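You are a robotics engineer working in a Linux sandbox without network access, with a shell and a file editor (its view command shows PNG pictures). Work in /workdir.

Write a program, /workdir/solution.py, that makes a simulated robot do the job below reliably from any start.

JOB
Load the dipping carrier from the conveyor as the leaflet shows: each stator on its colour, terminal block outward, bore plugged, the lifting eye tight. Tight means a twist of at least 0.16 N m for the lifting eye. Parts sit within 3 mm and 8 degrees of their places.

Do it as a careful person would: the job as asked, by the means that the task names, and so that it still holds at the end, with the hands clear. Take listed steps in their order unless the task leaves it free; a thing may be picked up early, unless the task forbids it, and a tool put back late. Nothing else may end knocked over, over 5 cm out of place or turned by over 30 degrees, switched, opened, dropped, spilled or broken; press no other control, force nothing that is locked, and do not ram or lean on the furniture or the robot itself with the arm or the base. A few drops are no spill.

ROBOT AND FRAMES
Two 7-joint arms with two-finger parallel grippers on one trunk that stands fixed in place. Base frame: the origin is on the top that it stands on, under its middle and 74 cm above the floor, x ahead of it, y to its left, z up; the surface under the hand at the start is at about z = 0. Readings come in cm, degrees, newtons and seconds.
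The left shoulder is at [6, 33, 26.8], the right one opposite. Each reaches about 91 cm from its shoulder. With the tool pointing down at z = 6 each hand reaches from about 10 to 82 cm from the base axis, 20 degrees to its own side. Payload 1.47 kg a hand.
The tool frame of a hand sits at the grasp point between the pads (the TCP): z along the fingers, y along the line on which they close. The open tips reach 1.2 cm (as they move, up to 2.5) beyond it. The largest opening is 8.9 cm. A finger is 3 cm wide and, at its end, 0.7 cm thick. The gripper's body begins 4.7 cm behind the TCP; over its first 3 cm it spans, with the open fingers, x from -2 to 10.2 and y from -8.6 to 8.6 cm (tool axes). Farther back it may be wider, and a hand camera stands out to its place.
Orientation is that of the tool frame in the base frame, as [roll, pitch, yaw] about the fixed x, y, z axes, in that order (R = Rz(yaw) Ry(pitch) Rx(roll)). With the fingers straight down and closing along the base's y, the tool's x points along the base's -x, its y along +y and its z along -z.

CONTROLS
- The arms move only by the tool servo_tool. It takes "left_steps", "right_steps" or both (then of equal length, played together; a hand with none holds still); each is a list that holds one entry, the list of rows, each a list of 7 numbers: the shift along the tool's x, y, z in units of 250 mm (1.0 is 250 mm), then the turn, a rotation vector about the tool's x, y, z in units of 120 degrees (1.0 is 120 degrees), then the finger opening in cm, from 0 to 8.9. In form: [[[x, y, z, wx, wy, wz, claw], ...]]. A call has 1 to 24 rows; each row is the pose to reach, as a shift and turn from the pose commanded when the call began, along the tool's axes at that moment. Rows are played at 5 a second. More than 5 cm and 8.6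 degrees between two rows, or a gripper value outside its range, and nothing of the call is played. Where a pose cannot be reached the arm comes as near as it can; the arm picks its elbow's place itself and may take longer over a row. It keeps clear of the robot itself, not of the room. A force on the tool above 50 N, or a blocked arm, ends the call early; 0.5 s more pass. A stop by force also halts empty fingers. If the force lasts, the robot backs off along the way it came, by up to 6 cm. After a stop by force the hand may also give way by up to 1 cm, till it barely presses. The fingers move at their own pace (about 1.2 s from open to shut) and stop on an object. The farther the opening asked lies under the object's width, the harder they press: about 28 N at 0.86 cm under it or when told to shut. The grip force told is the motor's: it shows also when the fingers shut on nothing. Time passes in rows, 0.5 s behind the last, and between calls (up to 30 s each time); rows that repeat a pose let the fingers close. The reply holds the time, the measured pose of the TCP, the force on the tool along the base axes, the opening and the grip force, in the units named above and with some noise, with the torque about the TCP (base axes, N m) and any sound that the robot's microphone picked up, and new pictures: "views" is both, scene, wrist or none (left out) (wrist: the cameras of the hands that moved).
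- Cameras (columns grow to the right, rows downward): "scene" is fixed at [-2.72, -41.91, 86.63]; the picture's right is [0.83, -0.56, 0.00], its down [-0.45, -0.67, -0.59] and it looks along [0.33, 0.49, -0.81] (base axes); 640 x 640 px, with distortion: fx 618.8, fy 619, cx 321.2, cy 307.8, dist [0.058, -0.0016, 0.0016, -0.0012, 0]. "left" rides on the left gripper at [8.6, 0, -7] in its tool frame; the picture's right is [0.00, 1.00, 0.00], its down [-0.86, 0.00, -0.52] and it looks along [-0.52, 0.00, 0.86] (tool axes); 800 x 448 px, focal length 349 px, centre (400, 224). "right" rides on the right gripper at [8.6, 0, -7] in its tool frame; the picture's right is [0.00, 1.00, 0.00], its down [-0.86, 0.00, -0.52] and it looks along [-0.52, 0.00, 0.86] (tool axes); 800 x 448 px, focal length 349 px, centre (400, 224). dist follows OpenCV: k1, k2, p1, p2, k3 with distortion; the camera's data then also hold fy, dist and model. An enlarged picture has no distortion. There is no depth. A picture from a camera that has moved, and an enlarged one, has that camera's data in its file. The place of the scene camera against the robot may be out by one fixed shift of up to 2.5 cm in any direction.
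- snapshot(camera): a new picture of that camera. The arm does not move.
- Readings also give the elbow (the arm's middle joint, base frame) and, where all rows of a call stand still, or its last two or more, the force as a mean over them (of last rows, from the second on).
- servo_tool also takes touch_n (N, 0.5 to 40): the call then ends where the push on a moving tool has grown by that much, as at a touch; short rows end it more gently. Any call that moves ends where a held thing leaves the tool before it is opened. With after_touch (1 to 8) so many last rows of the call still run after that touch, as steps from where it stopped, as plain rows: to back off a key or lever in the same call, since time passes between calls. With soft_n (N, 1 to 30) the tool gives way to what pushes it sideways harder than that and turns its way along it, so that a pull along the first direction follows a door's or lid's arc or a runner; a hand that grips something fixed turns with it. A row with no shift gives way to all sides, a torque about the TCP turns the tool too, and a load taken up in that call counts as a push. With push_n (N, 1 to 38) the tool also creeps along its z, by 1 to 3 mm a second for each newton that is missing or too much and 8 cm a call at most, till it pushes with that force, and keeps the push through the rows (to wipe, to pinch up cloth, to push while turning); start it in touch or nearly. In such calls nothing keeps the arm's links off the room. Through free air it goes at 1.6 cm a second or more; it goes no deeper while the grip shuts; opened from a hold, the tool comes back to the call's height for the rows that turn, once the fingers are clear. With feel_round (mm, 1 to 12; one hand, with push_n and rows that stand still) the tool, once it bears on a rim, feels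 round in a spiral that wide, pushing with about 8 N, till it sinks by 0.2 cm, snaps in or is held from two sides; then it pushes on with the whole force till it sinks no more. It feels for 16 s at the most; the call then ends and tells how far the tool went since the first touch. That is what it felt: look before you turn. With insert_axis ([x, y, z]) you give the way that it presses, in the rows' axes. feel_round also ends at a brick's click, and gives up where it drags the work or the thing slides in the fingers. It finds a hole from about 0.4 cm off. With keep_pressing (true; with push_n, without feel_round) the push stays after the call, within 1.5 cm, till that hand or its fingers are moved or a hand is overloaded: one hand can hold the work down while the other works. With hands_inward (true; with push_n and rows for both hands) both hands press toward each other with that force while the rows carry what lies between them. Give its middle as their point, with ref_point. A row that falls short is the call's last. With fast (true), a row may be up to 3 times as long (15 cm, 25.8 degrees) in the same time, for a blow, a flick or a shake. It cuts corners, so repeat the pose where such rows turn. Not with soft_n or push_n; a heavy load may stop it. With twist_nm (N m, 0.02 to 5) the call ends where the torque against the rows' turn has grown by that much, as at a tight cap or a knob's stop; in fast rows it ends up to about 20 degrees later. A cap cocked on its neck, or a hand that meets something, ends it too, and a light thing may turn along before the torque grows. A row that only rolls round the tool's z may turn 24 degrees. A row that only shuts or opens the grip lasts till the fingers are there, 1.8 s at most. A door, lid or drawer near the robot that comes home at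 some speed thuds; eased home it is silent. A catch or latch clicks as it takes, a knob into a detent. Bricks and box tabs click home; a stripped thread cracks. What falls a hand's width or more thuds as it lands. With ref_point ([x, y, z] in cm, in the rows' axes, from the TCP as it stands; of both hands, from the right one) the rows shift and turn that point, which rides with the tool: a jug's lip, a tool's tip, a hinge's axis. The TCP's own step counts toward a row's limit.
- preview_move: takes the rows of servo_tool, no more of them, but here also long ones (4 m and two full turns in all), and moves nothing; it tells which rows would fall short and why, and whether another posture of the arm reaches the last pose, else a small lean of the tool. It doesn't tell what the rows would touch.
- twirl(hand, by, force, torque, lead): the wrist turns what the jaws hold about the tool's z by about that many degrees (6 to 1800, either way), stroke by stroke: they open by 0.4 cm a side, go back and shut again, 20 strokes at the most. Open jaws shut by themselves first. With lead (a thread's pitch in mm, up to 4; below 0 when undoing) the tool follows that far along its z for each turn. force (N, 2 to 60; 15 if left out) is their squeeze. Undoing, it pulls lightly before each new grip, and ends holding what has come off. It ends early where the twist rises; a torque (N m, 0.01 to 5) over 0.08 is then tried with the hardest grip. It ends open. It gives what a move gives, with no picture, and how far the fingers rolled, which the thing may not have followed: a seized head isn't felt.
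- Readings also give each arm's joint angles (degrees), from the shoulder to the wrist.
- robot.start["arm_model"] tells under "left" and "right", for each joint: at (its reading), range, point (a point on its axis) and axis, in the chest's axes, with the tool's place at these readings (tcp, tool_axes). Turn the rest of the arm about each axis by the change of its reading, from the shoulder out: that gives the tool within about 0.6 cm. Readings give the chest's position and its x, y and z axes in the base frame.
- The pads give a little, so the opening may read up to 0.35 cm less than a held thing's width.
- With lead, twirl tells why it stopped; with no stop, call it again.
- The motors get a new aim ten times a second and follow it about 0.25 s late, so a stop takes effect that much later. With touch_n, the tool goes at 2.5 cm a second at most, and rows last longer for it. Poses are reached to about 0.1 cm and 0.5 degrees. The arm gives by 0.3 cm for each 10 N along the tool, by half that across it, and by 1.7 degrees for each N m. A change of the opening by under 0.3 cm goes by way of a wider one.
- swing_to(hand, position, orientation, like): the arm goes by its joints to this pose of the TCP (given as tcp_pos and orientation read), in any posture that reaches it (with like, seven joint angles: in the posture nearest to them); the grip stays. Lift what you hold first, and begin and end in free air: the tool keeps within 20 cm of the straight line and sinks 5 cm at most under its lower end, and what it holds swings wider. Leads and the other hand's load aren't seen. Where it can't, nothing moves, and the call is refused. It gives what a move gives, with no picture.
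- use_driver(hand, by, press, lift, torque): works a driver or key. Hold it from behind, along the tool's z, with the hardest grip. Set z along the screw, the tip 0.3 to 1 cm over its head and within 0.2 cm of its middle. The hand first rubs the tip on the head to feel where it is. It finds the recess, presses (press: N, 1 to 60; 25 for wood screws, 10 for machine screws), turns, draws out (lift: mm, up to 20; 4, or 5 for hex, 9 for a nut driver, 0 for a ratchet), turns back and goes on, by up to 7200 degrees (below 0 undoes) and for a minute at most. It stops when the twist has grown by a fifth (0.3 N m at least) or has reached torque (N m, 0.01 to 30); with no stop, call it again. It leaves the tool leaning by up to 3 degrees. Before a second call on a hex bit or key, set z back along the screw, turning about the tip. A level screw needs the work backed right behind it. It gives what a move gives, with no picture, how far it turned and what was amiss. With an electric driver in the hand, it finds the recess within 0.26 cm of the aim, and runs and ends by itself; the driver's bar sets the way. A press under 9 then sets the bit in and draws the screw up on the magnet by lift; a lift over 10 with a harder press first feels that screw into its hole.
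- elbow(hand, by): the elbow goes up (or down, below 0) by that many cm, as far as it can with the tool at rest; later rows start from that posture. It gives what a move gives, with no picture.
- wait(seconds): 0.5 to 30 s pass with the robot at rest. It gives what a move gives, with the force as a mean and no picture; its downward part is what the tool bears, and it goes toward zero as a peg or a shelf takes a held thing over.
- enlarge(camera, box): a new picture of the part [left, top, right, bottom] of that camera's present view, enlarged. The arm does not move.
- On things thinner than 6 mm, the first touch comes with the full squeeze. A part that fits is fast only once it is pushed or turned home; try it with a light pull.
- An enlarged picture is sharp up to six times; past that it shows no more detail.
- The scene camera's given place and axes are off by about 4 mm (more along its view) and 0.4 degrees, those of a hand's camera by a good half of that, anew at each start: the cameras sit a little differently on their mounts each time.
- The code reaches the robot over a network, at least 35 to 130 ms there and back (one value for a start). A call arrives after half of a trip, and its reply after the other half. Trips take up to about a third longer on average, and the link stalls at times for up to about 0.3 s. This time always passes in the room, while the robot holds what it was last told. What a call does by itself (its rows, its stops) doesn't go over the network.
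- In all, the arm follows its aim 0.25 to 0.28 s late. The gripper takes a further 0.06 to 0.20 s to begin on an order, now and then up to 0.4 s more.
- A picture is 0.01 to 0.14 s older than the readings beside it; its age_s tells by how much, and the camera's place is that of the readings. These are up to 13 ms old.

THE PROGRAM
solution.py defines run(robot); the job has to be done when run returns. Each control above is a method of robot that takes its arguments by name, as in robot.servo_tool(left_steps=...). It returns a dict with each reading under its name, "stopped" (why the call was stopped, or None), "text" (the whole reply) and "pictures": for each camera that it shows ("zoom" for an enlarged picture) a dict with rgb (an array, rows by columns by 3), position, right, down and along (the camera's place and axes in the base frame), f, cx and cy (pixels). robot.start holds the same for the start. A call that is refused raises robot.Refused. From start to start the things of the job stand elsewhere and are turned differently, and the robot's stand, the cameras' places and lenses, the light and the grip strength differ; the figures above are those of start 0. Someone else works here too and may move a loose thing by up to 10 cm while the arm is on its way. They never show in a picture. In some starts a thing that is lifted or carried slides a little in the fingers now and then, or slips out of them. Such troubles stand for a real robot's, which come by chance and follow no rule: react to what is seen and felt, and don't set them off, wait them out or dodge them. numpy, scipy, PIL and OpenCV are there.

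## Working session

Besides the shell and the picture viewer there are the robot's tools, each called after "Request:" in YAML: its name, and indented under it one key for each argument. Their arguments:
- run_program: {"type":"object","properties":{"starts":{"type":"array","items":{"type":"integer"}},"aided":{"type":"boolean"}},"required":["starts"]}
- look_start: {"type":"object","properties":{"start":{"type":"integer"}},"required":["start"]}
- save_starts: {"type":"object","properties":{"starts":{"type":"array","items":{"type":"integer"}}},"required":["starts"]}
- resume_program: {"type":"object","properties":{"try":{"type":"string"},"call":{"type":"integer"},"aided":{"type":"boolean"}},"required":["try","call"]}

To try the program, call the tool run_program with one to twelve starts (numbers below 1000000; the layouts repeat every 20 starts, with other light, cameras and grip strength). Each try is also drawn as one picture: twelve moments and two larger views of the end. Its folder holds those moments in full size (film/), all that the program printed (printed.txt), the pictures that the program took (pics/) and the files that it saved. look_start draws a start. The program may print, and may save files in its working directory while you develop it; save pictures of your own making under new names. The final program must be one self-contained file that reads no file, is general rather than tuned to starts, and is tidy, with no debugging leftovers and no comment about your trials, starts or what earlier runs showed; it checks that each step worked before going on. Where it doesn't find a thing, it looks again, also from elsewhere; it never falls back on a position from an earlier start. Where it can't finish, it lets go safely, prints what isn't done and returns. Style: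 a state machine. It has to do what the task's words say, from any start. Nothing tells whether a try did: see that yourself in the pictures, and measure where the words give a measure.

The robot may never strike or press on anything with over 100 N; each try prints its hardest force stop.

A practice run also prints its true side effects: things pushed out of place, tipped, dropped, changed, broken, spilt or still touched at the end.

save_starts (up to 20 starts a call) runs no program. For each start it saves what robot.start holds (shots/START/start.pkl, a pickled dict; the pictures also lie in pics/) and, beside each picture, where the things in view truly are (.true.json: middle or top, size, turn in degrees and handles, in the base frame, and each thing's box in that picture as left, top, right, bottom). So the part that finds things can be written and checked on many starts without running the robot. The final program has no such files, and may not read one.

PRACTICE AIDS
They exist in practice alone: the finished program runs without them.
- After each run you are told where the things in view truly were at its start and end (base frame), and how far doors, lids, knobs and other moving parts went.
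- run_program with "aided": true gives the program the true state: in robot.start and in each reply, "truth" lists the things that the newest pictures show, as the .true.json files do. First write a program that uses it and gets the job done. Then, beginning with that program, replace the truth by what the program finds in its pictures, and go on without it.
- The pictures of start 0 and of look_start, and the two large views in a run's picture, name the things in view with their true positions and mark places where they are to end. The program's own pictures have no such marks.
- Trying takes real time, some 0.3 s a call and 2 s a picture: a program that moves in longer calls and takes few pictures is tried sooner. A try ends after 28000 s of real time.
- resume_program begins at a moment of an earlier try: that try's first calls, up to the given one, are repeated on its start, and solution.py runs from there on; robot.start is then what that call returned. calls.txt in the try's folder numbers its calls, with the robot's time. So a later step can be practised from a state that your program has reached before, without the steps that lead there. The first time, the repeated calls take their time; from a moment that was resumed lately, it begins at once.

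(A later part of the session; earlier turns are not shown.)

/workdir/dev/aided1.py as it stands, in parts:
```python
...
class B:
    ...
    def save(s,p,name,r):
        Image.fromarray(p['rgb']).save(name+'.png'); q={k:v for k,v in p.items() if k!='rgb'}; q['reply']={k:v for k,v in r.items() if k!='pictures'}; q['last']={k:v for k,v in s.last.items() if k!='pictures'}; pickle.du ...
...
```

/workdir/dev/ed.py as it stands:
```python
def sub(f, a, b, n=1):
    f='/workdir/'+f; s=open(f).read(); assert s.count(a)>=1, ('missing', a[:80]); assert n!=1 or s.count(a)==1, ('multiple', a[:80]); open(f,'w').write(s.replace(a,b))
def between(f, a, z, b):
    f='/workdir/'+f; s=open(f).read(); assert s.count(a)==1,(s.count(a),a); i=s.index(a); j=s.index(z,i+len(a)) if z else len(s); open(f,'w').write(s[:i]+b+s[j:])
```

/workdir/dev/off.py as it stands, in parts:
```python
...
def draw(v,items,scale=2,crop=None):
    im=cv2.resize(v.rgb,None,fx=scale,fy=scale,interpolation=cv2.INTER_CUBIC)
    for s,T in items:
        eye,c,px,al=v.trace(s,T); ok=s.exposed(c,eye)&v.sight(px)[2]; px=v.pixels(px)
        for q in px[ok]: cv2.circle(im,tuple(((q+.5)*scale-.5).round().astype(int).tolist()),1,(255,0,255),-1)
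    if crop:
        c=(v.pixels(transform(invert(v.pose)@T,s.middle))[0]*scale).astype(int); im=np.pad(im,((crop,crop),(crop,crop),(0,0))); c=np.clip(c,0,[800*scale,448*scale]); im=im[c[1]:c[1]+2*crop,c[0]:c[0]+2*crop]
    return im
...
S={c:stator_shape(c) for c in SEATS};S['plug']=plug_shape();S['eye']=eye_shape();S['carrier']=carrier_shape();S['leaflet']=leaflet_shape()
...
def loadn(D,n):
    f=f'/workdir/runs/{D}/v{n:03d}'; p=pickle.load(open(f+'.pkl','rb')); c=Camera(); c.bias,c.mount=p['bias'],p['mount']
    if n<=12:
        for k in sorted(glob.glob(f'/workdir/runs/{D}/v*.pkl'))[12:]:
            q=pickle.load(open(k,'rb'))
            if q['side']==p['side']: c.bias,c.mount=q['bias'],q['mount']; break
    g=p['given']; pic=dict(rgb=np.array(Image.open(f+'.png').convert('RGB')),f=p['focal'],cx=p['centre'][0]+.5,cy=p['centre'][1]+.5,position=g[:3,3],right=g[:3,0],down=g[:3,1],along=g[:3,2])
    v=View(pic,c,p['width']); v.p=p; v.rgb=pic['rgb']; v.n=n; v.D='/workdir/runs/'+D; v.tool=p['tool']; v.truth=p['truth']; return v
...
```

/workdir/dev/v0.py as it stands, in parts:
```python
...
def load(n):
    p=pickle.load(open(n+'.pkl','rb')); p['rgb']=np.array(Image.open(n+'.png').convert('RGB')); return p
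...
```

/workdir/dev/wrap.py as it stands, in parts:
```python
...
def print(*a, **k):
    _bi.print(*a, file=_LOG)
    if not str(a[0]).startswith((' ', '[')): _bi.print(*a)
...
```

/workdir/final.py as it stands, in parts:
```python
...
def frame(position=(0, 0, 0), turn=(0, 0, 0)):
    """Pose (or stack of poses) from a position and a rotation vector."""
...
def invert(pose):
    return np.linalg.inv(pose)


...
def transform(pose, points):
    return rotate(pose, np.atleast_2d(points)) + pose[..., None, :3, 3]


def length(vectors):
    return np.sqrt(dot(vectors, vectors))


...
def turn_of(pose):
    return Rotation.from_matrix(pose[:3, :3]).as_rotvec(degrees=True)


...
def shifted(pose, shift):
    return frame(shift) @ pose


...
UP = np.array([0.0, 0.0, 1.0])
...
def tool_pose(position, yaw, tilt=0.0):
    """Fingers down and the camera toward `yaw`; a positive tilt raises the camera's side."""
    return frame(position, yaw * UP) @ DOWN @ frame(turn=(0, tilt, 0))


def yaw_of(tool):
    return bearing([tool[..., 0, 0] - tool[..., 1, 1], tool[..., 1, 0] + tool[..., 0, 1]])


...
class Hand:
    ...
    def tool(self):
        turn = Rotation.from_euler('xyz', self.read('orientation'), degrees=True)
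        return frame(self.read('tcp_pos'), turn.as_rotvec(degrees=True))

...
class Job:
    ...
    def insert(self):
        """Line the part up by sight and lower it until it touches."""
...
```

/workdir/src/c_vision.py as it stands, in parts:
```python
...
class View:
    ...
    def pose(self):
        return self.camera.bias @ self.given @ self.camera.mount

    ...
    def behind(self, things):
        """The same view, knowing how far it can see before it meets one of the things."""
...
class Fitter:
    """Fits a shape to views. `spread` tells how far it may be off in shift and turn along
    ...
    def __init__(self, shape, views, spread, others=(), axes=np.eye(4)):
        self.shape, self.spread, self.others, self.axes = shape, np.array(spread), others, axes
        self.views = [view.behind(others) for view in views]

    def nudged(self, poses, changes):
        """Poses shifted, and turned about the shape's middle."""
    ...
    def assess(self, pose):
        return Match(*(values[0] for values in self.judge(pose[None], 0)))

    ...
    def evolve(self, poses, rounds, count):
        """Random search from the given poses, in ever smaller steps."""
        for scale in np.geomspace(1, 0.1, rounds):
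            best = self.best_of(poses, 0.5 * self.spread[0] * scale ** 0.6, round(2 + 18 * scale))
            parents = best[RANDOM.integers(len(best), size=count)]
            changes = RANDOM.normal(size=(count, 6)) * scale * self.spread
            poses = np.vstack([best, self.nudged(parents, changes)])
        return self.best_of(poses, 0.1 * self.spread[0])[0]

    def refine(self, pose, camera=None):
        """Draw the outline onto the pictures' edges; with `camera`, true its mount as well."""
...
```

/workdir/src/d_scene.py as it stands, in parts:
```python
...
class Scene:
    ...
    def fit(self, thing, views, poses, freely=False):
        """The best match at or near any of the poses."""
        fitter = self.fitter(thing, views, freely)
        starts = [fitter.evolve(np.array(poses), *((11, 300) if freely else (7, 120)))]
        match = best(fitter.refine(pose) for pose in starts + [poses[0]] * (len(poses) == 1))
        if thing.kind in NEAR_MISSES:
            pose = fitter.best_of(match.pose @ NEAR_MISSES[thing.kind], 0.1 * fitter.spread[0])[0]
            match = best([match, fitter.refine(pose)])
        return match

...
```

```bash
cd /workdir; cp final.py dev/final_012.py; for s in 3 0; do echo == $s; awk '/APPROACH lifting/{f=1} f' runs/012_start$s/log.txt | cut -c1-210 | grep -v "view " | head -70; done
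```

```text
== 3
[206 t336 cpu33] APPROACH lifting eye None
    ok lifting eye (27.82,-49.02,0.00) yaw -68.3 tilt 0.0 c0.74 e0.80 s1.0 | err [ 0.02 -0.01 -0.07] yaw 112.0 tilt 0
[210 t342 cpu33] PICK lifting eye None
    grasp right purpose 0 cost 0.04 width 0.9 open 2.8 pitch 0 lean 0 wrist -32
    hold v54 lifting eye w0.87 seen shift [0.04 0.05 0.11] turn [ 1.3  -3.81 -0.07] e0.58 s0.33 gain 0.12 TRUE shift [-0.02 -0.03 -0.07] yaw -180 tilt 0 (exp 0)
[215 t350 cpu33] CARRY lifting eye None
[218 t358 cpu33] INSERT lifting eye None
    hold v55 lifting eye w0.87 seen shift [-0.15  0.05 -0.16] turn [ 0.9   4.55 -0.04] e0.64 s0.53 gain 0.28 TRUE shift [-0.06  0.03 -0.01] yaw -180 tilt 0 (exp 0)
    ok carrier (28.00,-4.99,0.00) yaw 0.1 tilt 0.0 c0.65 e0.83 s0.5 | err [ 0.    0.01 -0.05] yaw -90.0 tilt 0
    hold v56 lifting eye w0.87 seen shift [ 0.15  0.09 -0.28] turn [ 1.78 -0.91 -0.07] e0.57 s0.53 gain 0.30 TRUE shift [-0.02 -0.05 -0.  ] yaw 180 tilt 0 (exp 0)
    ok carrier (28.01,-4.98,0.00) yaw 0.1 tilt 0.0 c0.66 e0.84 s0.5 | err [ 0.01  0.02 -0.05] yaw -90.0 tilt 0
      stop: stopped in row 4 (right hand): the force on the tool changed by as much as was asked; the commanded pose now l [28.0, -4.98, 13.66] [-0.4, -0.6, 0.2]
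[223 t362 cpu34] START_THREAD lifting eye None
      stop: stopped in row 3 (right hand): the force on the tool changed by as much as was asked; the commanded pose now l [28.01, -4.99, 13.57] [-0.3, 0.3, -0.5]
[226 t370 cpu34] RUN_DOWN lifting eye None
      stop: stopped in row 11 (right hand): the torque grew by the amount asked; the commanded pose is now the measured on [28.02, -5.0, 13.16] [-1.4, -0.5, -0.5]
[267 t465 cpu34] TIGHTEN lifting eye None
      twist 0.190 yaw 119.2 z 13.13 [ 0.4  0.3 -0.3]
      twist 0.260 yaw 116.2 z 13.13 [ 3.6  1.3 -1.1]
      twist 0.240 yaw 113.0 z 13.13 [-0.3  0.9  0. ]
      twist 0.270 yaw 110.2 z 13.13 [0.6 1.1 0.1]
      twist 0.600 yaw 107.8 z 13.13 [1.  0.  0.1]
[302 t506 cpu34] INSPECT lifting eye None
    ok carrier (28.01,-5.01,0.00) yaw 0.0 tilt 0.0 c0.77 e0.91 s1.7 | err [ 0.01 -0.01 -0.05] yaw -90.0 tilt 0
    ok blue stator (32.83,-9.76,0.70) yaw -45.1 tilt 0.0 c0.67 e0.67 s2.2 | err [ 0.02 -0.06 -0.02] yaw -45.0 tilt 0
    ok red stator (23.15,-0.14,0.70) yaw 133.7 tilt 0.0 c0.72 e0.63 s2.0 | err [-0.05 -0.04 -0.02] yaw 134.0 tilt 0
    ok green stator (32.88,-0.23,0.70) yaw 44.7 tilt 0.0 c0.62 e0.61 s2.5 | err [-0.02 -0.03 -0.02] yaw 45.0 tilt 0
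    ok yellow stator (23.25,-9.86,0.70) yaw -135.0 tilt 0.0 c0.72 e0.64 s1.8 | err [-0.05 -0.06 -0.02] yaw -135.0 tilt 0
    ok plug (32.85,-0.17,0.70) yaw 44.7 tilt 0.0 c0.91 e0.76 s1.8 | err [-0.05  0.02 -0.02] yaw -136.0 tilt 0
    ok plug (23.19,-0.10,0.70) yaw 134.7 tilt 0.0 c0.84 e0.81 s1.6 | err [-0.   -0.   -0.02] yaw 151.0 tilt 0
    ok plug (32.80,-9.72,0.70) yaw -45.8 tilt 0.0 c0.86 e0.69 s1.6 | err [-0.01 -0.01 -0.02] yaw -53.0 tilt 0
    ok plug (23.24,-9.94,0.70) yaw -105.4 tilt 0.0 c0.80 e0.79 s1.2 | err [-0.06 -0.03 -0.02] yaw -162.0 tilt 0
    ok lifting eye (28.00,-5.02,8.78) yaw 109.0 tilt 0.4 c0.72 e0.66 s3.0 | err [ 0.01 -0.02 -0.1 ] yaw -72.0 tilt 0
[311 t520 cpu37] FINISH lifting eye None
      elbow [-26. -48. -13. 140. -12.  78.  11.]
The carrier is loaded.
== 0
[206 t353 cpu35] APPROACH lifting eye None
      preview: right hand would fall short: row 6, 7 (row 6: joint 2, 4 at its end (1 is at the shoulder); short by 5.6 cm and 0.0 degrees; another posture of the arm reaches the last pose)
    ok lifting eye (12.48,-20.63,0.00) yaw 70.6 tilt 0.0 c0.79 e0.84 s1.0 | err [-0.02 -0.04 -0.07] yaw -109.0 tilt 0
[210 t357 cpu36] PICK lifting eye None
    grasp right purpose 1 cost 0.22 width 0.9 open 2.8 pitch -10 lean 10 wrist 8
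    hold v54 lifting eye w0.86 seen shift [ 0.31 -0.01 -0.34] turn [-0.49 -5.48  0.01] e0.69 s0.21 gain 0.13 TRUE shift [ 0.09 -0.05 -0.09] yaw 180 tilt 0 (exp 0)
[215 t366 cpu36] SET_ASIDE lifting eye None
      elbow [  99.  -12. -110.  142.  -17.   45.   13.]
      stop: stopped in row 7 (right hand): the force on the tool changed by as much as was asked; the commanded pose now l [41.4, -39.45, 4.15] [0.4, 0.0, 0.3]
      elbow [ 141.   21. -158.  149.   20.   50.   94.]
    ok lifting eye (41.25,-39.42,0.00) yaw 169.7 tilt 0.0 c0.74 e0.76 s3.0 | err [-0.04 -0.03 -0.07] yaw 170.0 tilt 0
[231 t394 cpu38] APPROACH lifting eye None
    ok lifting eye (41.19,-39.42,0.00) yaw 169.7 tilt 0.0 c0.71 e0.83 s1.0 | err [-0.1  -0.03 -0.07] yaw 170.0 tilt 0
[234 t401 cpu38] PICK lifting eye None
    grasp right purpose 0 cost 0.00 width 0.9 open 2.8 pitch 0 lean 0 wrist 0
    hold v59 lifting eye w0.88 seen shift [ 0.21 -0.01 -0.25] turn [ 0.36 -3.92  0.01] e0.69 s0.18 gain 0.10 TRUE shift [ 0.01 -0.01 -0.07] yaw 0 tilt 0 (exp 0)
[239 t410 cpu38] CARRY lifting eye None
      elbow [ 175.   43. -121.  149.   41.   64.  -83.]
[243 t417 cpu38] INSERT lifting eye None
    hold v60 lifting eye w0.88 seen shift [-0.38  0.12  0.38] turn [3.08 5.   0.04] e0.60 s0.52 gain 0.30 TRUE shift [-0.01 -0.    0.05] yaw 0 tilt 0 (exp 0)
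The lifting eye has slid in the fingers.
    ok carrier (22.99,-5.01,0.00) yaw 0.0 tilt 0.0 c0.75 e0.87 s0.5 | err [-0.01 -0.01 -0.05] yaw -90.0 tilt 0
    hold v61 lifting eye w0.88 seen shift [-0.12 -0.    0.17] turn [ 0.11  0.57 -0.  ] e0.51 s0.52 gain -0.03 TRUE shift [ 0.44 -0.11 -0.41] yaw -0 tilt 6 (exp 0)
    ok carrier (22.97,-5.02,0.00) yaw 0.1 tilt 0.0 c0.72 e0.87 s0.5 | err [-0.04 -0.02 -0.05] yaw -90.0 tilt 0
      stop: stopped in row 4 (right hand): the force on the tool changed by as much as was asked; the commanded pose now l [22.65, -4.66, 14.06] [-1.0, -0.6, 0.1]
[248 t422 cpu39] START_THREAD lifting eye None
      stop: stopped in row 3 (right hand): the force on the tool changed by as much as was asked; the commanded pose now l [22.69, -4.65, 14.12] [-0.9, -0.7, -0.4]
      stop: stopped in row 3 (right hand): the force on the tool changed by as much as was asked; the commanded pose now l [22.77, -4.63, 14.1] [-0.9, 0.0, -0.1]
      stop: stopped in row 2 (right hand): the force on the tool changed by as much as was asked; the commanded pose now l [22.76, -4.63, 14.14] [-1.3, 0.1, 0.3]
[261 t462 cpu39] SET_ASIDE lifting eye None
      elbow [ 84.   5. -93. 148.   5.  37. -30.]
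      stop: stopped in row 8 (right hand): the force on the tool changed by as much as was asked; the commanded pose now l [41.38, -39.41, 4.47] [-0.5, -0.4, 0.8]
      elbow [ 21. -22. -25. 149. -22.  50. -93.]
    ok lifting eye (41.01,-39.52,0.00) yaw -163.2 tilt 0.0 c0.74 e0.74 s3.0 | err [ 0.02 -0.02 -0.07] yaw -163.0 tilt 0
[278 t492 cpu41] APPROACH lifting eye None
    ok lifting eye (40.94,-39.54,-0.00) yaw -162.1 tilt 0.0 c0.71 e0.83 s1.0 | err [-0.05 -0.03 -0.07] yaw -163.0 tilt 0
[281 t500 cpu41] PICK lifting eye None
    grasp right purpose 0 cost 0.03 width 0.9 open 2.8 pitch 0 lean 0 wrist 28
    hold v66 lifting eye w0.88 seen shift [ 0.3   0.01 -0.31] turn [ 0.65 -4.74  0.01] e0.68 s0.19 gain 0.04 TRUE shift [ 0.06  0.01 -0.07] yaw 0 tilt 0 (exp 0)
[286 t508 cpu42] CARRY lifting eye None
[289 t514 cpu42] INSERT lifting eye None
    hold v67 lifting eye w0.88 seen shift [-0.54  0.1   0.51] turn [2.85 6.35 0.13] e0.57 s0.52 gain 0.21 TRUE shift [ 0.04  0.01 -0.03] yaw -0 tilt 0 (exp 0)
    ok carrier (22.99,-5.01,0.00) yaw 0.1 tilt 0.0 c0.69 e0.85 s0.5 | err [-0.01 -0.01 -0.05] yaw -90.0 tilt 0
    hold v68 lifting eye w0.88 seen shift [-0.6   0.11  0.59] turn [2.78 6.78 0.13] e0.57 s0.52 gain 0.33 TRUE shift [ 0.12  0.01 -0.02] yaw -0 tilt 0 (exp 0)
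The lifting eye has slid in the fingers.
    ok carrier (23.02,-4.99,0.00) yaw 0.0 tilt 0.0 c0.68 e0.83 s0.5 | err [ 0.02  0.01 -0.05] yaw -90.0 tilt 0
      stop: stopped in row 4 (right hand): the force on the tool changed by as much as was asked; the commanded pose now l [22.62, -4.19, 14.27] [0.7, -1.5, 0.7]
[294 t519 cpu43] START_THREAD lifting eye None
      stop: stopped in row 5 (right hand): the force on the tool changed by as much as was asked; the commanded pose now l [22.55, -4.18, 14.26] [-0.1, -0.9, 0.2]
      stop: stopped in row 4 (right hand): the force on the tool changed by as much as was asked; the commanded pose now l [22.58, -4.12, 14.26] [-0.6, -1.4, 0.5]
      stop: stopped in row 5 (right hand): the force on the tool changed by as much as was asked; the commanded pose now l [22.57, -4.12, 14.26] [0.3, -0.2, 0.8]
[307 t560 cpu43] SET_ASIDE lifting eye None
      stop: stopped in row 9 (right hand): the force on the tool changed by as much as was asked; the commanded pose now l [41.33, -39.52, 4.55] [-0.8, -0.2, 1.3]
    ok lifting eye (40.82,-39.70,0.00) yaw 16.5 tilt 0.0 c0.72 e0.76 s3.0 | err [ 0.01 -0.   -0.07] yaw -163.0 tilt 0
[322 t588 cpu44] APPROACH lifting eye None
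    ok lifting eye (40.71,-39.71,0.00) yaw 17.5 tilt 0.0 c0.73 e0.83 s1.0 | err [-0.1  -0.01 -0.07] yaw -163.0 tilt 0
[325 t596 cpu45] PICK lifting eye None
    grasp right purpose 0 cost 0.03 width 0.9 open 2.8 pitch 0 lean 0 wrist 28
    hold v73 lifting eye w0.86 seen shift [ 0.29 -0.01 -0.26] turn [-0.01 -3.77 -0.  ] e0.68 s0.21 gain 0.02 TRUE shift [ 0.1   0.02 -0.07] yaw -179 tilt 0 (exp 0)
[330 t604 cpu45] CARRY lifting eye None
[333 t610 cpu45] INSERT lifting eye None
    hold v74 lifting eye w0.86 seen shift [-0.05 -0.02  0.12] turn [-0.62  0.12  0.01] e0.58 s0.21 gain 0.00 TRUE shift [ 0.17 -0.06 -0.06] yaw -180 tilt 0 (exp 0)
    ok carrier (23.01,-5.00,0.00) yaw 0.0 tilt 0.0 c0.75 e0.85 s0.5 | err [ 0.01  0.   -0.05] yaw -90.0 tilt 0
    hold v75 lifting eye w0.86 seen shift [ 0.01 -0.1   0.09] turn [-2.77  0.08  0.  ] e0.52 s0.54 gain 0.27 TRUE shift [ 0.14  0.03 -0.06] yaw -180 tilt 0 (exp 0)
    ok carrier (23.01,-4.97,0.00) yaw 0.0 tilt 0.0 c0.76 e0.83 s0.5 | err [ 0.01  0.03 -0.05] yaw -90.0 tilt 0
      stop: stopped in row 4 (right hand): the force on the tool changed by as much as was asked; the commanded pose now l [23.03, -5.11, 14.07] [0.9, -0.9, -0.1]
[338 t615 cpu46] START_THREAD lifting eye None
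      stop: stopped in row 3 (right hand): the force on the tool changed by as much as was asked; the commanded pose now l [22.92, -4.8, 13.6] [-1.5, 3.6, -1.4]
[341 t622 cpu46] RUN_DOWN lifting eye None
      stop: stopped in row 4 (right hand): the torque grew by the amount asked; the commanded pose is now the measured one [23.02, -5.04, 13.18] [-1.2, -0.4, -0.7]
```

View /workdir/runs/012_start0/film.png

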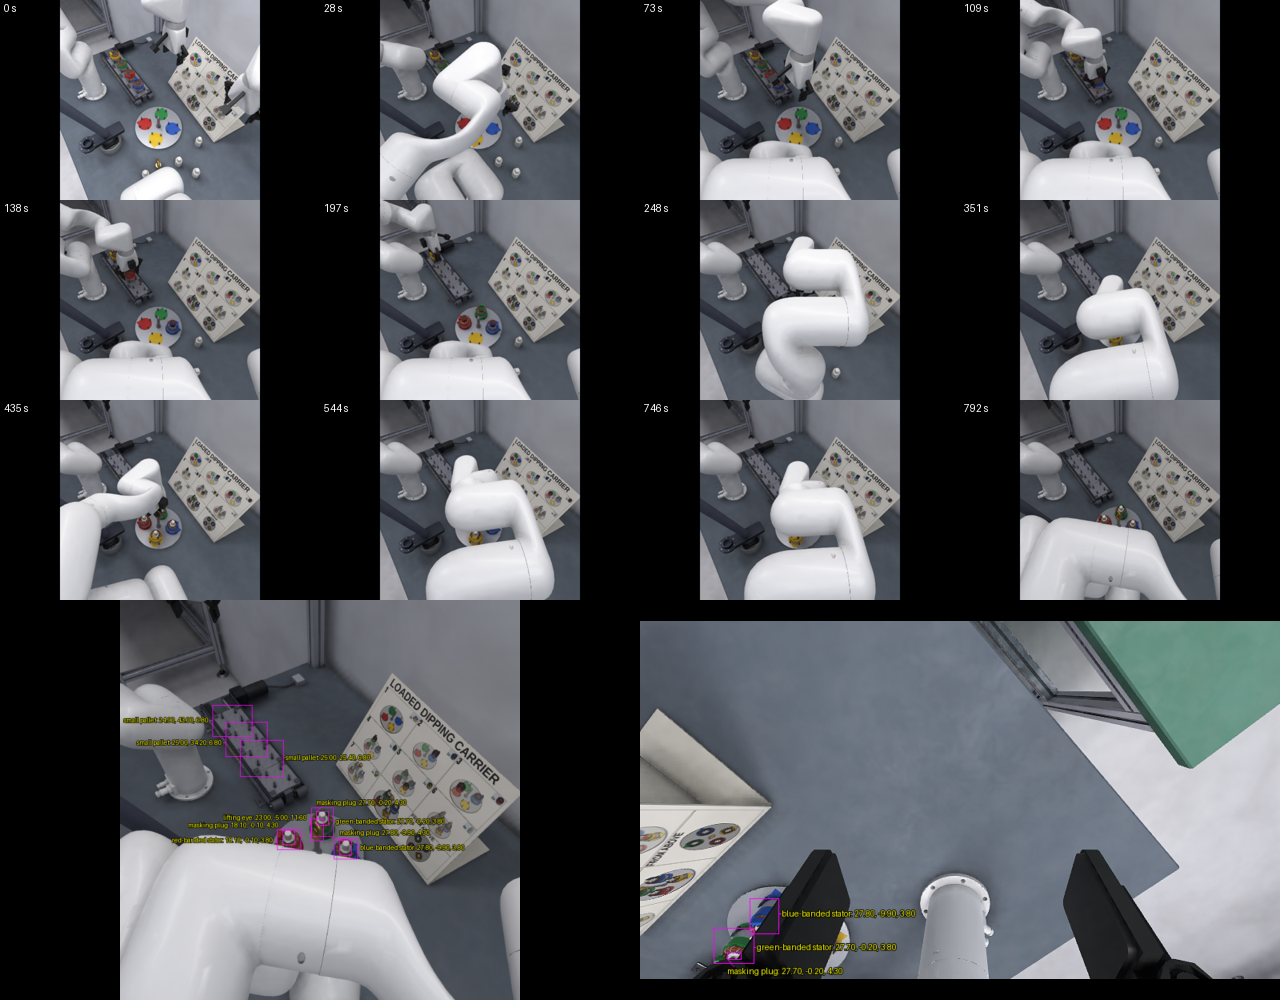

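```bash
cd /workdir && for s in 0 7 8; do echo == $s; grep -E "twist|torque|RUN_DOWN" runs/012_start$s/log.txt | cut -c1-60,120-200; done; grep -h -E "hold v.*(plug|eye)" runs/012_start*/log.txt | awk '{g=0; for(i=1;i<=NF;i++) if($i=="gain") g=$(i+1); if (g>0.22) print}' | cut -c1-190 | grep -v "gain.*xxx" | head -30; cd dev; python3 - <<'EOF'
from off import *
ims=[]
for D,n in (('012_start0',59),('012_start0',60),('012_start3',54),('012_start3',55)):
    v=loadn(D,n); ims.append(draw(v,[(S['eye'],v.tool@v.p['hold'])],3,230)[:,80:380])
Image.fromarray(np.hstack(ims)).save('../pics/o.png')
EOF
```

```text
== 0
[341 t622 cpu46] RUN_DOWN lifting eye None
      stop: stopped in row 4 (right hand): the torque grew bone [23.02, -5.04, 13.18] [-1.2, -0.4, -0.7]
      twist 0.200 yaw 100.8 z 13.18 [-0.1  0.  -0.4]
      twist 0.230 yaw 97.7 z 13.18 [ 0.  -1.1 -0.2]
      twist 0.260 yaw 94.8 z 13.18 [ 0.6 -0.3  0.5]
      twist 0.270 yaw 91.9 z 13.18 [ 2.1 -1.7 -0.2]
      twist 0.280 yaw 88.8 z 13.19 [ 0.1 -0.4  0.5]
== 7
[296 t531 cpu52] RUN_DOWN lifting eye None
      stop: stopped in row 11 (right hand): the torque grew  on [22.98, -0.01, 13.14] [-0.8, -0.4, 0.3]
      twist 0.210 yaw 118.0 z 13.21 [-1.1 -2.8  2. ]
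      twist 0.280 yaw 114.9 z 13.21 [ 0.7 -0.9  2.1]
== 8
[369 t617 cpu78] RUN_DOWN lifting eye None
      stop: stopped in row 11 (right hand): the torque grew  on [32.99, 0.06, 13.22] [-0.7, 0.2, 0.0]
      twist 0.210 yaw 118.0 z 13.17 [-0.2 -0.1  0.2]
      twist 0.240 yaw 114.8 z 13.17 [0.7 0.4 0. ]
      twist 0.290 yaw 111.8 z 13.17 [3.  3.8 0.4]
    hold v34 plug w1.62 seen shift [-0.02 -0.04 -0.15] turn [ 0.27 -2.34 -0.01] e0.76 s0.54 gain 0.26 TRUE shift [-0.02 -0.03 -0.02] yaw -42 tilt 0 (exp 0)
    hold v44 plug w1.59 seen shift [-0.1  -0.02 -0.08] turn [ 0.25 -2.89 -0.  ] e0.72 s0.58 gain 0.23 TRUE shift [-0.03 -0.04 -0.01] yaw -7 tilt 0 (exp 0)
    hold v60 lifting eye w0.88 seen shift [-0.38  0.12  0.38] turn [3.08 5.   0.04] e0.60 s0.52 gain 0.30 TRUE shift [-0.01 -0.    0.05] yaw 0 tilt 0 (exp 0)
    hold v68 lifting eye w0.88 seen shift [-0.6   0.11  0.59] turn [2.78 6.78 0.13] e0.57 s0.52 gain 0.33 TRUE shift [ 0.12  0.01 -0.02] yaw -0 tilt 0 (exp 0)
    hold v75 lifting eye w0.86 seen shift [ 0.01 -0.1   0.09] turn [-2.77  0.08  0.  ] e0.52 s0.54 gain 0.27 TRUE shift [ 0.14  0.03 -0.06] yaw -180 tilt 0 (exp 0)
    hold v34 plug w1.6 seen shift [ 0.04  0.08 -0.19] turn [-0.89 -2.21 -0.01] e0.69 s0.59 gain 0.46 TRUE shift [-0.09  0.04 -0.02] yaw -57 tilt 1 (exp 0)
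    hold v35 plug w1.6 seen shift [-0.22 -0.07  0.22] turn [ 0.46  0.88 -0.  ] e0.72 s0.59 gain 0.39 TRUE shift [-0.04  0.01  0.01] yaw -59 tilt 1 (exp 0)
    hold v55 lifting eye w0.87 seen shift [-0.15  0.05 -0.16] turn [ 0.9   4.55 -0.04] e0.64 s0.53 gain 0.28 TRUE shift [-0.06  0.03 -0.01] yaw -180 tilt 0 (exp 0)
    hold v56 lifting eye w0.87 seen shift [ 0.15  0.09 -0.28] turn [ 1.78 -0.91 -0.07] e0.57 s0.53 gain 0.30 TRUE shift [-0.02 -0.05 -0.  ] yaw 180 tilt 0 (exp 0)
    hold v40 plug w1.54 seen shift [-0.05  0.05 -0.06] turn [-0.57 -1.84 -0.01] e0.71 s0.49 gain 0.35 TRUE shift [-0.02 -0.   -0.02] yaw -16 tilt 0 (exp 0)
    hold v45 plug w1.61 seen shift [-0.02  0.04 -0.12] turn [-0.29 -1.93 -0.  ] e0.61 s0.55 gain 0.23 TRUE shift [-0.02  0.02 -0.03] yaw 24 tilt 0 (exp 0)
    hold v50 plug w1.62 seen shift [-0.24 -0.05  0.04] turn [-0.03 -0.38 -0.02] e0.63 s0.49 gain 0.24 TRUE shift [-0.09 -0.   -0.01] yaw 105 tilt 1 (exp 0)
    hold v55 plug w1.6 seen shift [ 0.    0.05 -0.14] turn [-0.86 -1.92 -0.01] e0.73 s0.55 gain 0.31 TRUE shift [ 0.01 -0.01 -0.02] yaw -147 tilt 1 (exp 0)
    hold v62 lifting eye w0.9 seen shift [-0.33  0.11  0.33] turn [ 1.85  2.17 -0.05] e0.60 s0.51 gain 0.36 TRUE shift [ 0.01 -0.02 -0.  ] yaw -180 tilt 0 (exp 0)
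    hold v67 lifting eye w0.86 seen shift [ 0.26 -0.07 -0.3 ] turn [-2.22 -4.74  0.07] e0.70 s0.28 gain 0.33 TRUE shift [-0.04 -0.01 -0.07] yaw 180 tilt 0 (exp 0)
    hold v71 plug w1.59 seen shift [ 0.01  0.03 -0.17] turn [-0.86 -1.96  0.  ] e0.73 s0.54 gain 0.26 TRUE shift [ 0.03 -0.01 -0.02] yaw 59 tilt 1 (exp 0)
    hold v76 plug w2.83 seen shift [0.17 0.01 0.01] turn [0.78 3.84 0.01] e0.73 s0.91 gain 0.24 TRUE shift [0.02 0.02 0.05] yaw -178 tilt 90 (exp 89)
    hold v87 plug w1.56 seen shift [-0.16 -0.01  1.48] turn [-0.02  0.56 -0.01] e0.70 s0.80 gain 0.23 TRUE shift [-0.17 -0.02  1.35] yaw 11 tilt 0 (exp 0)
    hold v88 plug w1.56 seen shift [-0.24 -0.02  1.38] turn [0.   2.1  0.01] e0.66 s0.75 gain 0.29 TRUE shift [-0.15 -0.02  1.39] yaw 11 tilt 0 (exp 0)
    hold v92 lifting eye w0.9 seen shift [-0.2   0.05  0.08] turn [0.86 4.57 0.05] e0.64 s0.54 gain 0.26 TRUE shift [ 0.08  0.05 -0.05] yaw -180 tilt 0 (exp 0)
    hold v93 lifting eye w0.9 seen shift [-0.23  0.06  0.14] turn [0.88 4.88 0.05] e0.64 s0.53 gain 0.29 TRUE shift [ 0.03 -0.04 -0.03] yaw -180 tilt 0 (exp 0)
```

View /workdir/pics/o.png

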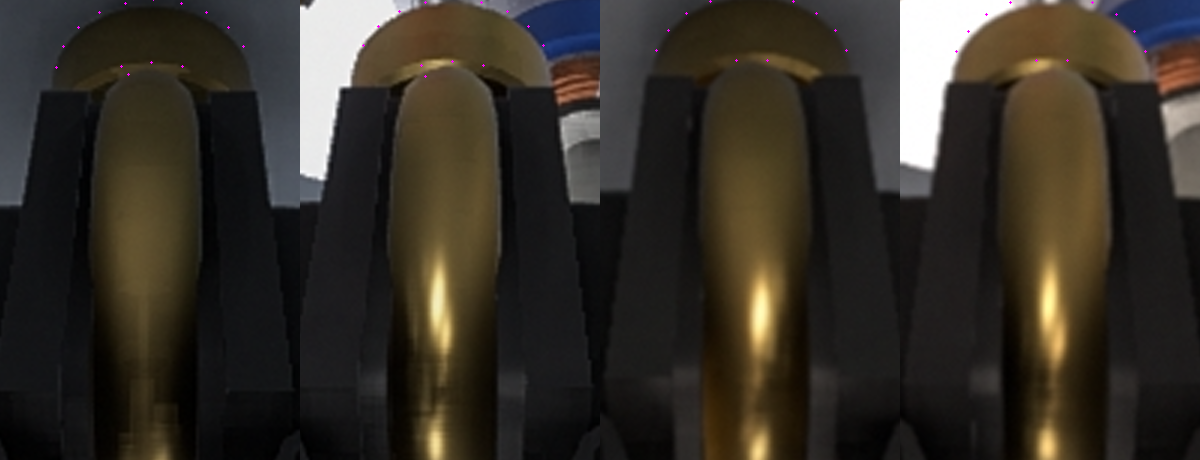

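```bash
cd /workdir && python3 - <<'EOF'
import sys; sys.path.insert(0,'dev')
from ed import *
C='src/c_vision.py'
sub(C,"""        self.views = [view.behind(others) for view in views]
""","""        self.views = [view.behind(others) for view in views]
        self.range = max(spread[:3])
""")
sub(C,"self.spread[0]","self.range",0)
sub('src/d_scene.py',"fitter.spread[0]","fitter.range")
EOF
cd dev && cat > t5.py <<'EOF'
from off import *
def see(v,hold):
    sc=SC; t=sc.loose[v.p['held']]
    sp=(0.1,0.02,0.4,0.3,3,4) if t.kind=='stator' else (0,0,0.4,0,0,0)
    f=Fitter(t.shape,[v],sp,axes=tool_pose(0,yaw_of(v.tool))); P=v.tool@hold
    scan=frame(np.arange(0.4,-2.5,-0.05)[:,None]*UP)@P
    m=f.refine(f.evolve(scan,7,120))
    return t,f.assess(P),m,P
SC=Scene(); R={}
for D in sys.argv[1:]:
    for k in sorted(glob.glob(f'../runs/{D}/v*.pkl')):
        p=pickle.load(open(k,'rb'))
        if not p['held']: continue
        v=loadn(D,int(k[-7:-4])); t,m0,m,P=see(v,v.p['hold']); mid=lambda T:transform(T,t.shape.middle)[0]
        d=mid(m.pose)-mid(P); a=length(turn_of(m.pose@invert(P)))
        L=[x for x in v.truth if {'stator':t.colour}.get(t.kind,t.kind) in x['name']]
        td=min((x['centre']-mid(P) for x in L),key=length) if L else np.zeros(3)
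        R.setdefault(t.kind,[]).append(d[2]-td[2])
        if length(d)>0.22 or a>2 or length(td)>0.25: print(D,v.n,t.name,d,f'{a:.1f} e{m0.edges:.2f}->{m.edges:.2f} w{m0.worth:.2f}->{m.worth:.2f} true',td)
for k,x in R.items(): print(k,len(x),np.percentile(x,[0,10,50,90,100]))
EOF
python3 t5.py 012_start0 012_start3 012_start7 012_start8; grep -i -E "moment|mz|twist" ../runs/008_start8/printed.txt | tail -45 | cut -c1-170
```

```text
012_start0 26 green stator [0.07 0.02 0.09] 2.1 e0.54->0.67 w0.96->1.05 true [-0.01  0.    0.01]
012_start0 35 plug [0.   0.   0.24] 0.0 e0.37->0.54 w0.79->0.94 true [0.02 0.04 0.05]
012_start0 39 plug [0.   0.   0.31] 0.0 e0.57->0.59 w0.92->0.97 true [0.04 0.02 0.02]
012_start0 40 plug [0.   0.   0.26] 0.0 e0.46->0.58 w0.93->1.03 true [-0.05  0.07  0.01]
012_start0 41 plug [0.   0.   0.35] 0.0 e0.45->0.58 w0.87->1.02 true [-0.03  0.02  0.02]
012_start0 46 plug [0.   0.   0.41] 0.0 e0.39->0.60 w0.81->1.01 true [ 0.02 -0.02  0.05]
012_start0 49 plug [0.   0.   0.39] 0.0 e0.62->0.62 w0.98->1.00 true [0.01 0.02 0.03]
012_start0 50 plug [0.   0.   0.22] 0.0 e0.57->0.64 w0.97->1.02 true [0.01 0.04 0.05]
012_start0 51 plug [0.   0.   0.31] 0.0 e0.28->0.54 w0.69->0.94 true [ 0.08 -0.03  0.09]
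012_start0 61 lifting eye [0.   0.   0.16] 0.0 e0.36->0.52 w0.78->0.95 true [-0.27  0.41  0.36]
012_start3 34 plug [0.   0.   0.26] 0.0 e0.27->0.22 w0.67->0.63 true [-0.07 -0.07  0.02]
012_start3 35 plug [0.   0.   0.27] 0.0 e0.43->0.52 w0.89->0.98 true [ 0.04 -0.03 -0.01]
012_start3 36 plug [0.   0.   0.17] 0.0 e0.21->0.27 w0.67->0.73 true [0.01 0.17 0.23]
012_start3 39 plug [0.   0.   0.31] 0.0 e0.61->0.64 w0.98->1.01 true [-0.02  0.03  0.02]
012_start3 40 plug [0.  0.  0.3] 0.0 e0.38->0.49 w0.81->0.92 true [-0.06 -0.04  0.07]
012_start3 41 plug [0.   0.   0.29] 0.0 e0.30->0.46 w0.71->0.88 true [-0.01 -0.05  0.07]
012_start3 45 plug [0.   0.   0.51] 0.0 e0.48->0.59 w0.88->0.98 true [-0.07  0.07  0.06]
012_start3 46 plug [0.   0.   0.29] 0.0 e0.30->0.50 w0.71->0.90 true [-0.07  0.07  0.06]
012_start3 49 plug [0.  0.  0.4] 0.0 e0.57->0.53 w0.90->0.89 true [-0.1   0.07  0.02]
012_start3 50 plug [0.   0.   0.48] 0.0 e0.39->0.67 w0.81->1.05 true [-0.05 -0.09  0.08]
012_start3 51 plug [0.  0.  0.4] 0.0 e0.40->0.57 w0.81->0.97 true [-0.11 -0.09  0.06]
012_start7 20 blue stator [ 0.08 -0.11 -0.2 ] 2.7 e0.50->0.46 w0.87->0.82 true [-0.02 -0.    0.02]
012_start7 36 yellow stator [ 0.12 -0.01  0.06] 2.8 e0.48->0.67 w0.87->1.07 true [ 0.04 -0.04  0.01]
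012_start7 40 plug [0.   0.   0.22] 0.0 e0.39->0.40 w0.78->0.80 true [-0.01 -0.02  0.02]
012_start7 41 plug [0.   0.   0.31] 0.0 e0.32->0.43 w0.72->0.84 true [ 0.01 -0.03  0.07]
012_start7 42 plug [0.   0.   0.29] 0.0 e0.25->0.45 w0.63->0.84 true [-0.07 -0.05  0.03]
012_start7 45 plug [0.   0.   0.28] 0.0 e0.41->0.50 w0.77->0.87 true [ 0.01 -0.03  0.02]
012_start7 46 plug [0.   0.   0.38] 0.0 e0.35->0.52 w0.75->0.92 true [ 0.1  -0.01  0.01]
012_start7 47 plug [0.  0.  0.4] 0.0 e0.17->0.44 w0.58->0.83 true [ 0.06 -0.04  0.06]
012_start7 51 plug [0.   0.   0.22] 0.0 e0.29->0.34 w0.65->0.71 true [-0.01 -0.03  0.03]
012_start7 56 plug [0.  0.  0.3] 0.0 e0.10->0.31 w0.50->0.71 true [ 0.01 -0.03  0.03]
012_start7 57 plug [0.   0.   0.28] 0.0 e0.31->0.44 w0.70->0.82 true [ 0.01 -0.01  0.04]
012_start7 68 lifting eye [0.   0.   0.23] 0.0 e0.09->0.59 w0.43->0.78 true [-0.02 -0.07  0.01]
012_start8 33 red stator [-0.03  0.   -0.44] 3.7 e0.15->0.68 w0.46->1.06 true [-0.05 -0.03 -0.48]
012_start8 47 plug [0.  0.  0.3] 0.0 e0.60->0.58 w0.92->0.95 true [-0.01 -0.02  0.02]
012_start8 56 plug [0.   0.   0.44] 0.0 e0.41->0.52 w0.85->0.93 true [-0.01 -0.06 -0.03]
012_start8 57 plug [0.   0.   0.45] 0.0 e0.36->0.55 w0.79->0.96 true [-0.   -0.08  0.05]
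012_start8 72 plug [0.   0.   0.34] 0.0 e0.16->0.24 w0.65->0.72 true [-0.04  0.12  0.06]
012_start8 73 plug [0.  0.  0.3] 0.0 e0.30->0.38 w0.74->0.84 true [0.   0.02 0.03]
012_start8 86 plug [0.   0.   0.32] 0.0 e0.57->0.64 w0.94->1.04 true [-0.05  0.01  0.03]
012_start8 87 plug [ 0.   0.  -0.9] 0.0 e0.48->0.61 w0.98->1.12 true [-0.1   0.13 -1.35]
012_start8 88 plug [ 0.    0.   -0.95] 0.0 e0.38->0.39 w0.84->0.85 true [-0.09  0.12 -1.39]
stator 50 [-0.22 -0.    0.06  0.1   0.13]
plug 50 [-0.06  0.1   0.24  0.4   0.47]
eye 22 [-0.2  -0.07  0.03  0.16  0.22]
```

```bash
cd /workdir/dev; python3 - <<'EOF'
from off import *
ims=[]
for D,n in (('012_start3',50),('012_start8',87),('012_start8',76),('012_start8',75)):
    v=loadn(D,n)
    if v.p['held']: T=v.tool@v.p['hold']
    else: T=min(v.p['poses'][6:10],key=lambda T:length((T-v.tool)[:3,3]))
    if n==87: T=shifted(T,(-.1,.13,-1.35))
    ims.append(draw(v,[(S['plug'],T)],3,230)[:,60:400])
Image.fromarray(np.hstack(ims)).save('../pics/o.png')
EOF
tail -40 ../runs/008_start8/printed.txt | cut -c1-150
```

```text
step1 t 130.9 [ 33.     -0.05   13.12  100.901   0.4     0.3  ] F [0.03, -0.03, 0.37] M [-0.04, -0.03, -0.01] w 0.87 27.7 []
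step2 t 132.1 [32.99 -0.05 13.12 80.9   0.2   0.2 ] F [0.06, -0.09, -0.06] M [0.01, -0.04, -0.04] w 0.87 28.2 []
step3 t 133.3 [32.99 -0.04 13.11 60.5  -0.    0.2 ] F [-0.5, -0.18, 0.32] M [0.16, -0.06, -0.01] w 0.87 27.6 []
step4 t 134.5 [32.99 -0.04 13.1  40.5  -0.1   0.2 ] F [0.16, -2.18, 0.52] M [0.0, -0.03, 0.03] w 0.87 28.1 []
step5 t 135.6 [32.99 -0.05 13.09 20.5  -0.1   0.3 ] F [0.09, -0.28, 0.05] M [-0.01, 0.01, -0.03] w 0.87 27.5 []
step6 t 136.8 [32.99 -0.05 13.09 15.8  -0.    0.3 ] F [0.11, -0.08, 0.24] M [-0.04, 0.0, 0.04] w 0.87 28.5 []
step7 t 138.0 [32.99 -0.04 13.09 10.8  -0.1   0.2 ] F [1.23, -1.39, -0.11] M [0.02, 0.0, 0.02] w 0.87 28.4 []
step8 t 139.9 [32.99 -0.05 13.09  5.8  -0.1   0.2 ] F [0.85, 0.33, -0.27] M [0.03, -0.01, 0.03] w 0.87 28.1 []
step9 t 141.9 [32.99 -0.05 13.09  0.9  -0.1   0.2 ] F [0.74, 0.71, -0.28] M [0.0, 0.0, -0.01] w 0.87 27.9 []
step10 t 143.1 [32.99 -0.05 13.09 -4.1  -0.1   0.2 ] F [1.17, 1.17, -2.87] M [0.05, -0.04, 0.01] w 0.87 28.0 []
step11 t 144.3 [32.99 -0.05 13.09 -9.3  -0.2   0.2 ] F [1.19, 1.13, -3.21] M [0.06, 0.0, 0.02] w 0.87 28.1 []
step12 t 145.5 [ 32.99  -0.05  13.09 -14.    -0.2    0.2 ] F [0.91, 1.01, -3.58] M [0.04, -0.03, 0.06] w 0.87 28.2 []
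step13 t 146.6 [ 33.    -0.04  13.09 -19.2   -0.3   -0.  ] F [1.0, 1.19, -3.42] M [-0.04, 0.01, 0.04] w 0.87 28.2 []
step14 t 147.8 [ 32.99  -0.06  13.09 -24.4   -0.2    0.2 ] F [2.76, 3.66, -5.16] M [0.0, 0.01, 0.04] w 0.87 28.0 []
step15 t 149.0 [ 32.98   -0.06   13.09  -29.401  -0.3     0.2  ] F [3.1, 1.52, -4.73] M [0.03, -0.03, 0.05] w 0.87 27.5 []
step16 t 150.1 [ 32.99  -0.06  13.09 -34.5   -0.4    0.  ] F [0.59, 0.61, -3.31] M [0.02, -0.05, -0.02] w 0.87 27.6 []
step17 t 151.3 [ 32.99  -0.06  13.09 -39.    -0.4    0.  ] F [1.09, 0.89, -3.41] M [0.01, -0.01, 0.01] w 0.87 28.4 []
step18 t 152.5 [ 32.99  -0.06  13.09 -44.1   -0.4   -0.  ] F [1.47, 0.62, -3.56] M [-0.02, 0.03, 0.06] w 0.87 28.3 []
step19 t 153.7 [ 32.98  -0.06  13.09 -49.1   -0.4   -0.  ] F [1.19, 0.52, -3.85] M [0.04, -0.05, 0.12] w 0.9 27.9 []
step20 t 154.8 [ 32.98  -0.06  13.09 -53.6   -0.4    0.  ] F [1.13, 0.74, -3.22] M [0.02, 0.0, 0.19] w 0.9 27.7 []
step21 t 156.0 [ 32.98  -0.06  13.09 -58.7   -0.4   -0.  ] F [1.15, 0.56, -3.42] M [0.05, -0.02, 0.33] w 0.9 27.8 []
step22 t 157.2 [ 32.98  -0.06  13.09 -63.8   -0.4   -0.  ] F [1.12, 0.31, -3.6] M [0.02, -0.01, 0.29] w 0.9 28.3 []
step23 t 158.4 [ 32.91   -0.08   13.08  -68.099  -0.4    -0.2  ] F [-1.33, -0.85, -2.81] M [0.02, -0.01, 0.51] w 0.9 27.7 []
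step24 t 159.5 [ 33.03   0.    13.11 -73.2   -0.2   -0.1 ] F [-0.14, 0.59, -3.53] M [0.0, -0.08, 0.55] w 0.9 28.4 []
step25 t 160.7 [ 33.02   0.05  13.13 -78.1   -0.1    0.  ] F [0.34, -0.44, -1.26] M [-0.05, -0.04, 0.59] w 0.9 27.9 []
step26 t 161.9 [ 33.02   0.13  13.17 -83.2   -0.    -0.3 ] F [-0.01, 0.13, -0.6] M [0.01, -0.02, 0.66] w 0.98 27.7 []
step27 t 163.1 [ 33.01  -0.01  13.19 -88.     0.1   -0.1 ] F [0.17, 0.08, -0.57] M [0.03, 0.0, 0.72] w 0.98 27.8 []
step28 t 165.0 [ 32.99   0.06  13.21 -93.     0.2   -0.1 ] F [-0.65, -0.65, -0.18] M [-0.05, 0.07, 0.73] w 0.98 27.6 []
step29 t 166.9 [ 32.99   0.01  13.22 -97.6   -0.1   -0.1 ] F [-0.55, -0.32, 0.49] M [-0.01, -0.08, 0.84] w 1.15 27.7 []
step30 t 168.1 [  32.99    0.07   13.22 -102.6     0.     -0.1 ] F [-0.48, -0.66, 2.45] M [-0.03, -0.07, 1.03] w 1.44 27.9 []
step31 t 169.3 [  32.99    0.15   13.21 -107.4    -0.      0.  ] F [-0.39, -0.18, 2.97] M [-0.03, 0.02, 1.04] w 1.71 27.7 []
step32 t 170.5 [  32.98    0.05   13.2  -112.3     0.1    -0.1 ] F [-0.8, -0.08, 3.08] M [0.02, -0.02, 0.99] w 1.78 27.7 []
step33 t 171.7 [  32.94    0.04   13.2  -117.5     0.2    -0.1 ] F [-1.08, -1.4, 2.24] M [-0.02, -0.01, 0.92] w 1.81 28.0 []
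step34 t 172.9 [  32.99    0.04   13.21 -122.8     0.     -0.2 ] F [-0.04, 1.47, 0.41] M [-0.16, -0.07, 0.87] w 1.81 28.1 []
step35 t 175.8 [  33.01    0.29   13.65 -128.     -0.2    -0.2 ] F [-5.64, -1.38, 13.75] M [0.04, 0.05, 0.66] w 0.93 27.8 []
step36 t 177.0 [  33.02    0.3    13.62 -132.6     0.1    -0.3 ] F [-5.29, -0.46, 13.78] M [-0.08, 0.02, 0.91] w 1.14 27.5 []
step37 t 178.3 [  33.01     0.27    13.58  -137.399   -0.4     -0.4  ] F [-3.04, 1.47, 12.18] M [0.07, -0.03, 0.98] w 1.42 27.9 []
step38 t 179.5 [  33.02    0.29   13.53 -142.3    -0.1    -0.2 ] F [-4.56, -0.5, 11.29] M [-0.03, 0.03, 0.98] w 1.72 27.8 []
step39 t 180.6 [  33.02    0.32   13.46 -146.9     0.1    -0.3 ] F [-4.27, -0.38, 11.37] M [-0.03, -0.02, 1.12] w 2.02 28.0 []
[{'name': 'lifting eye', 'centre': [32.9, 0.2, 11.6], 'size': [4.3, 2.6, 5.5], 'yaw': 52.0, 'tilt': 0, 'foot_top_z': [8.8, 14.3]}, {'name': 'dipping c
```

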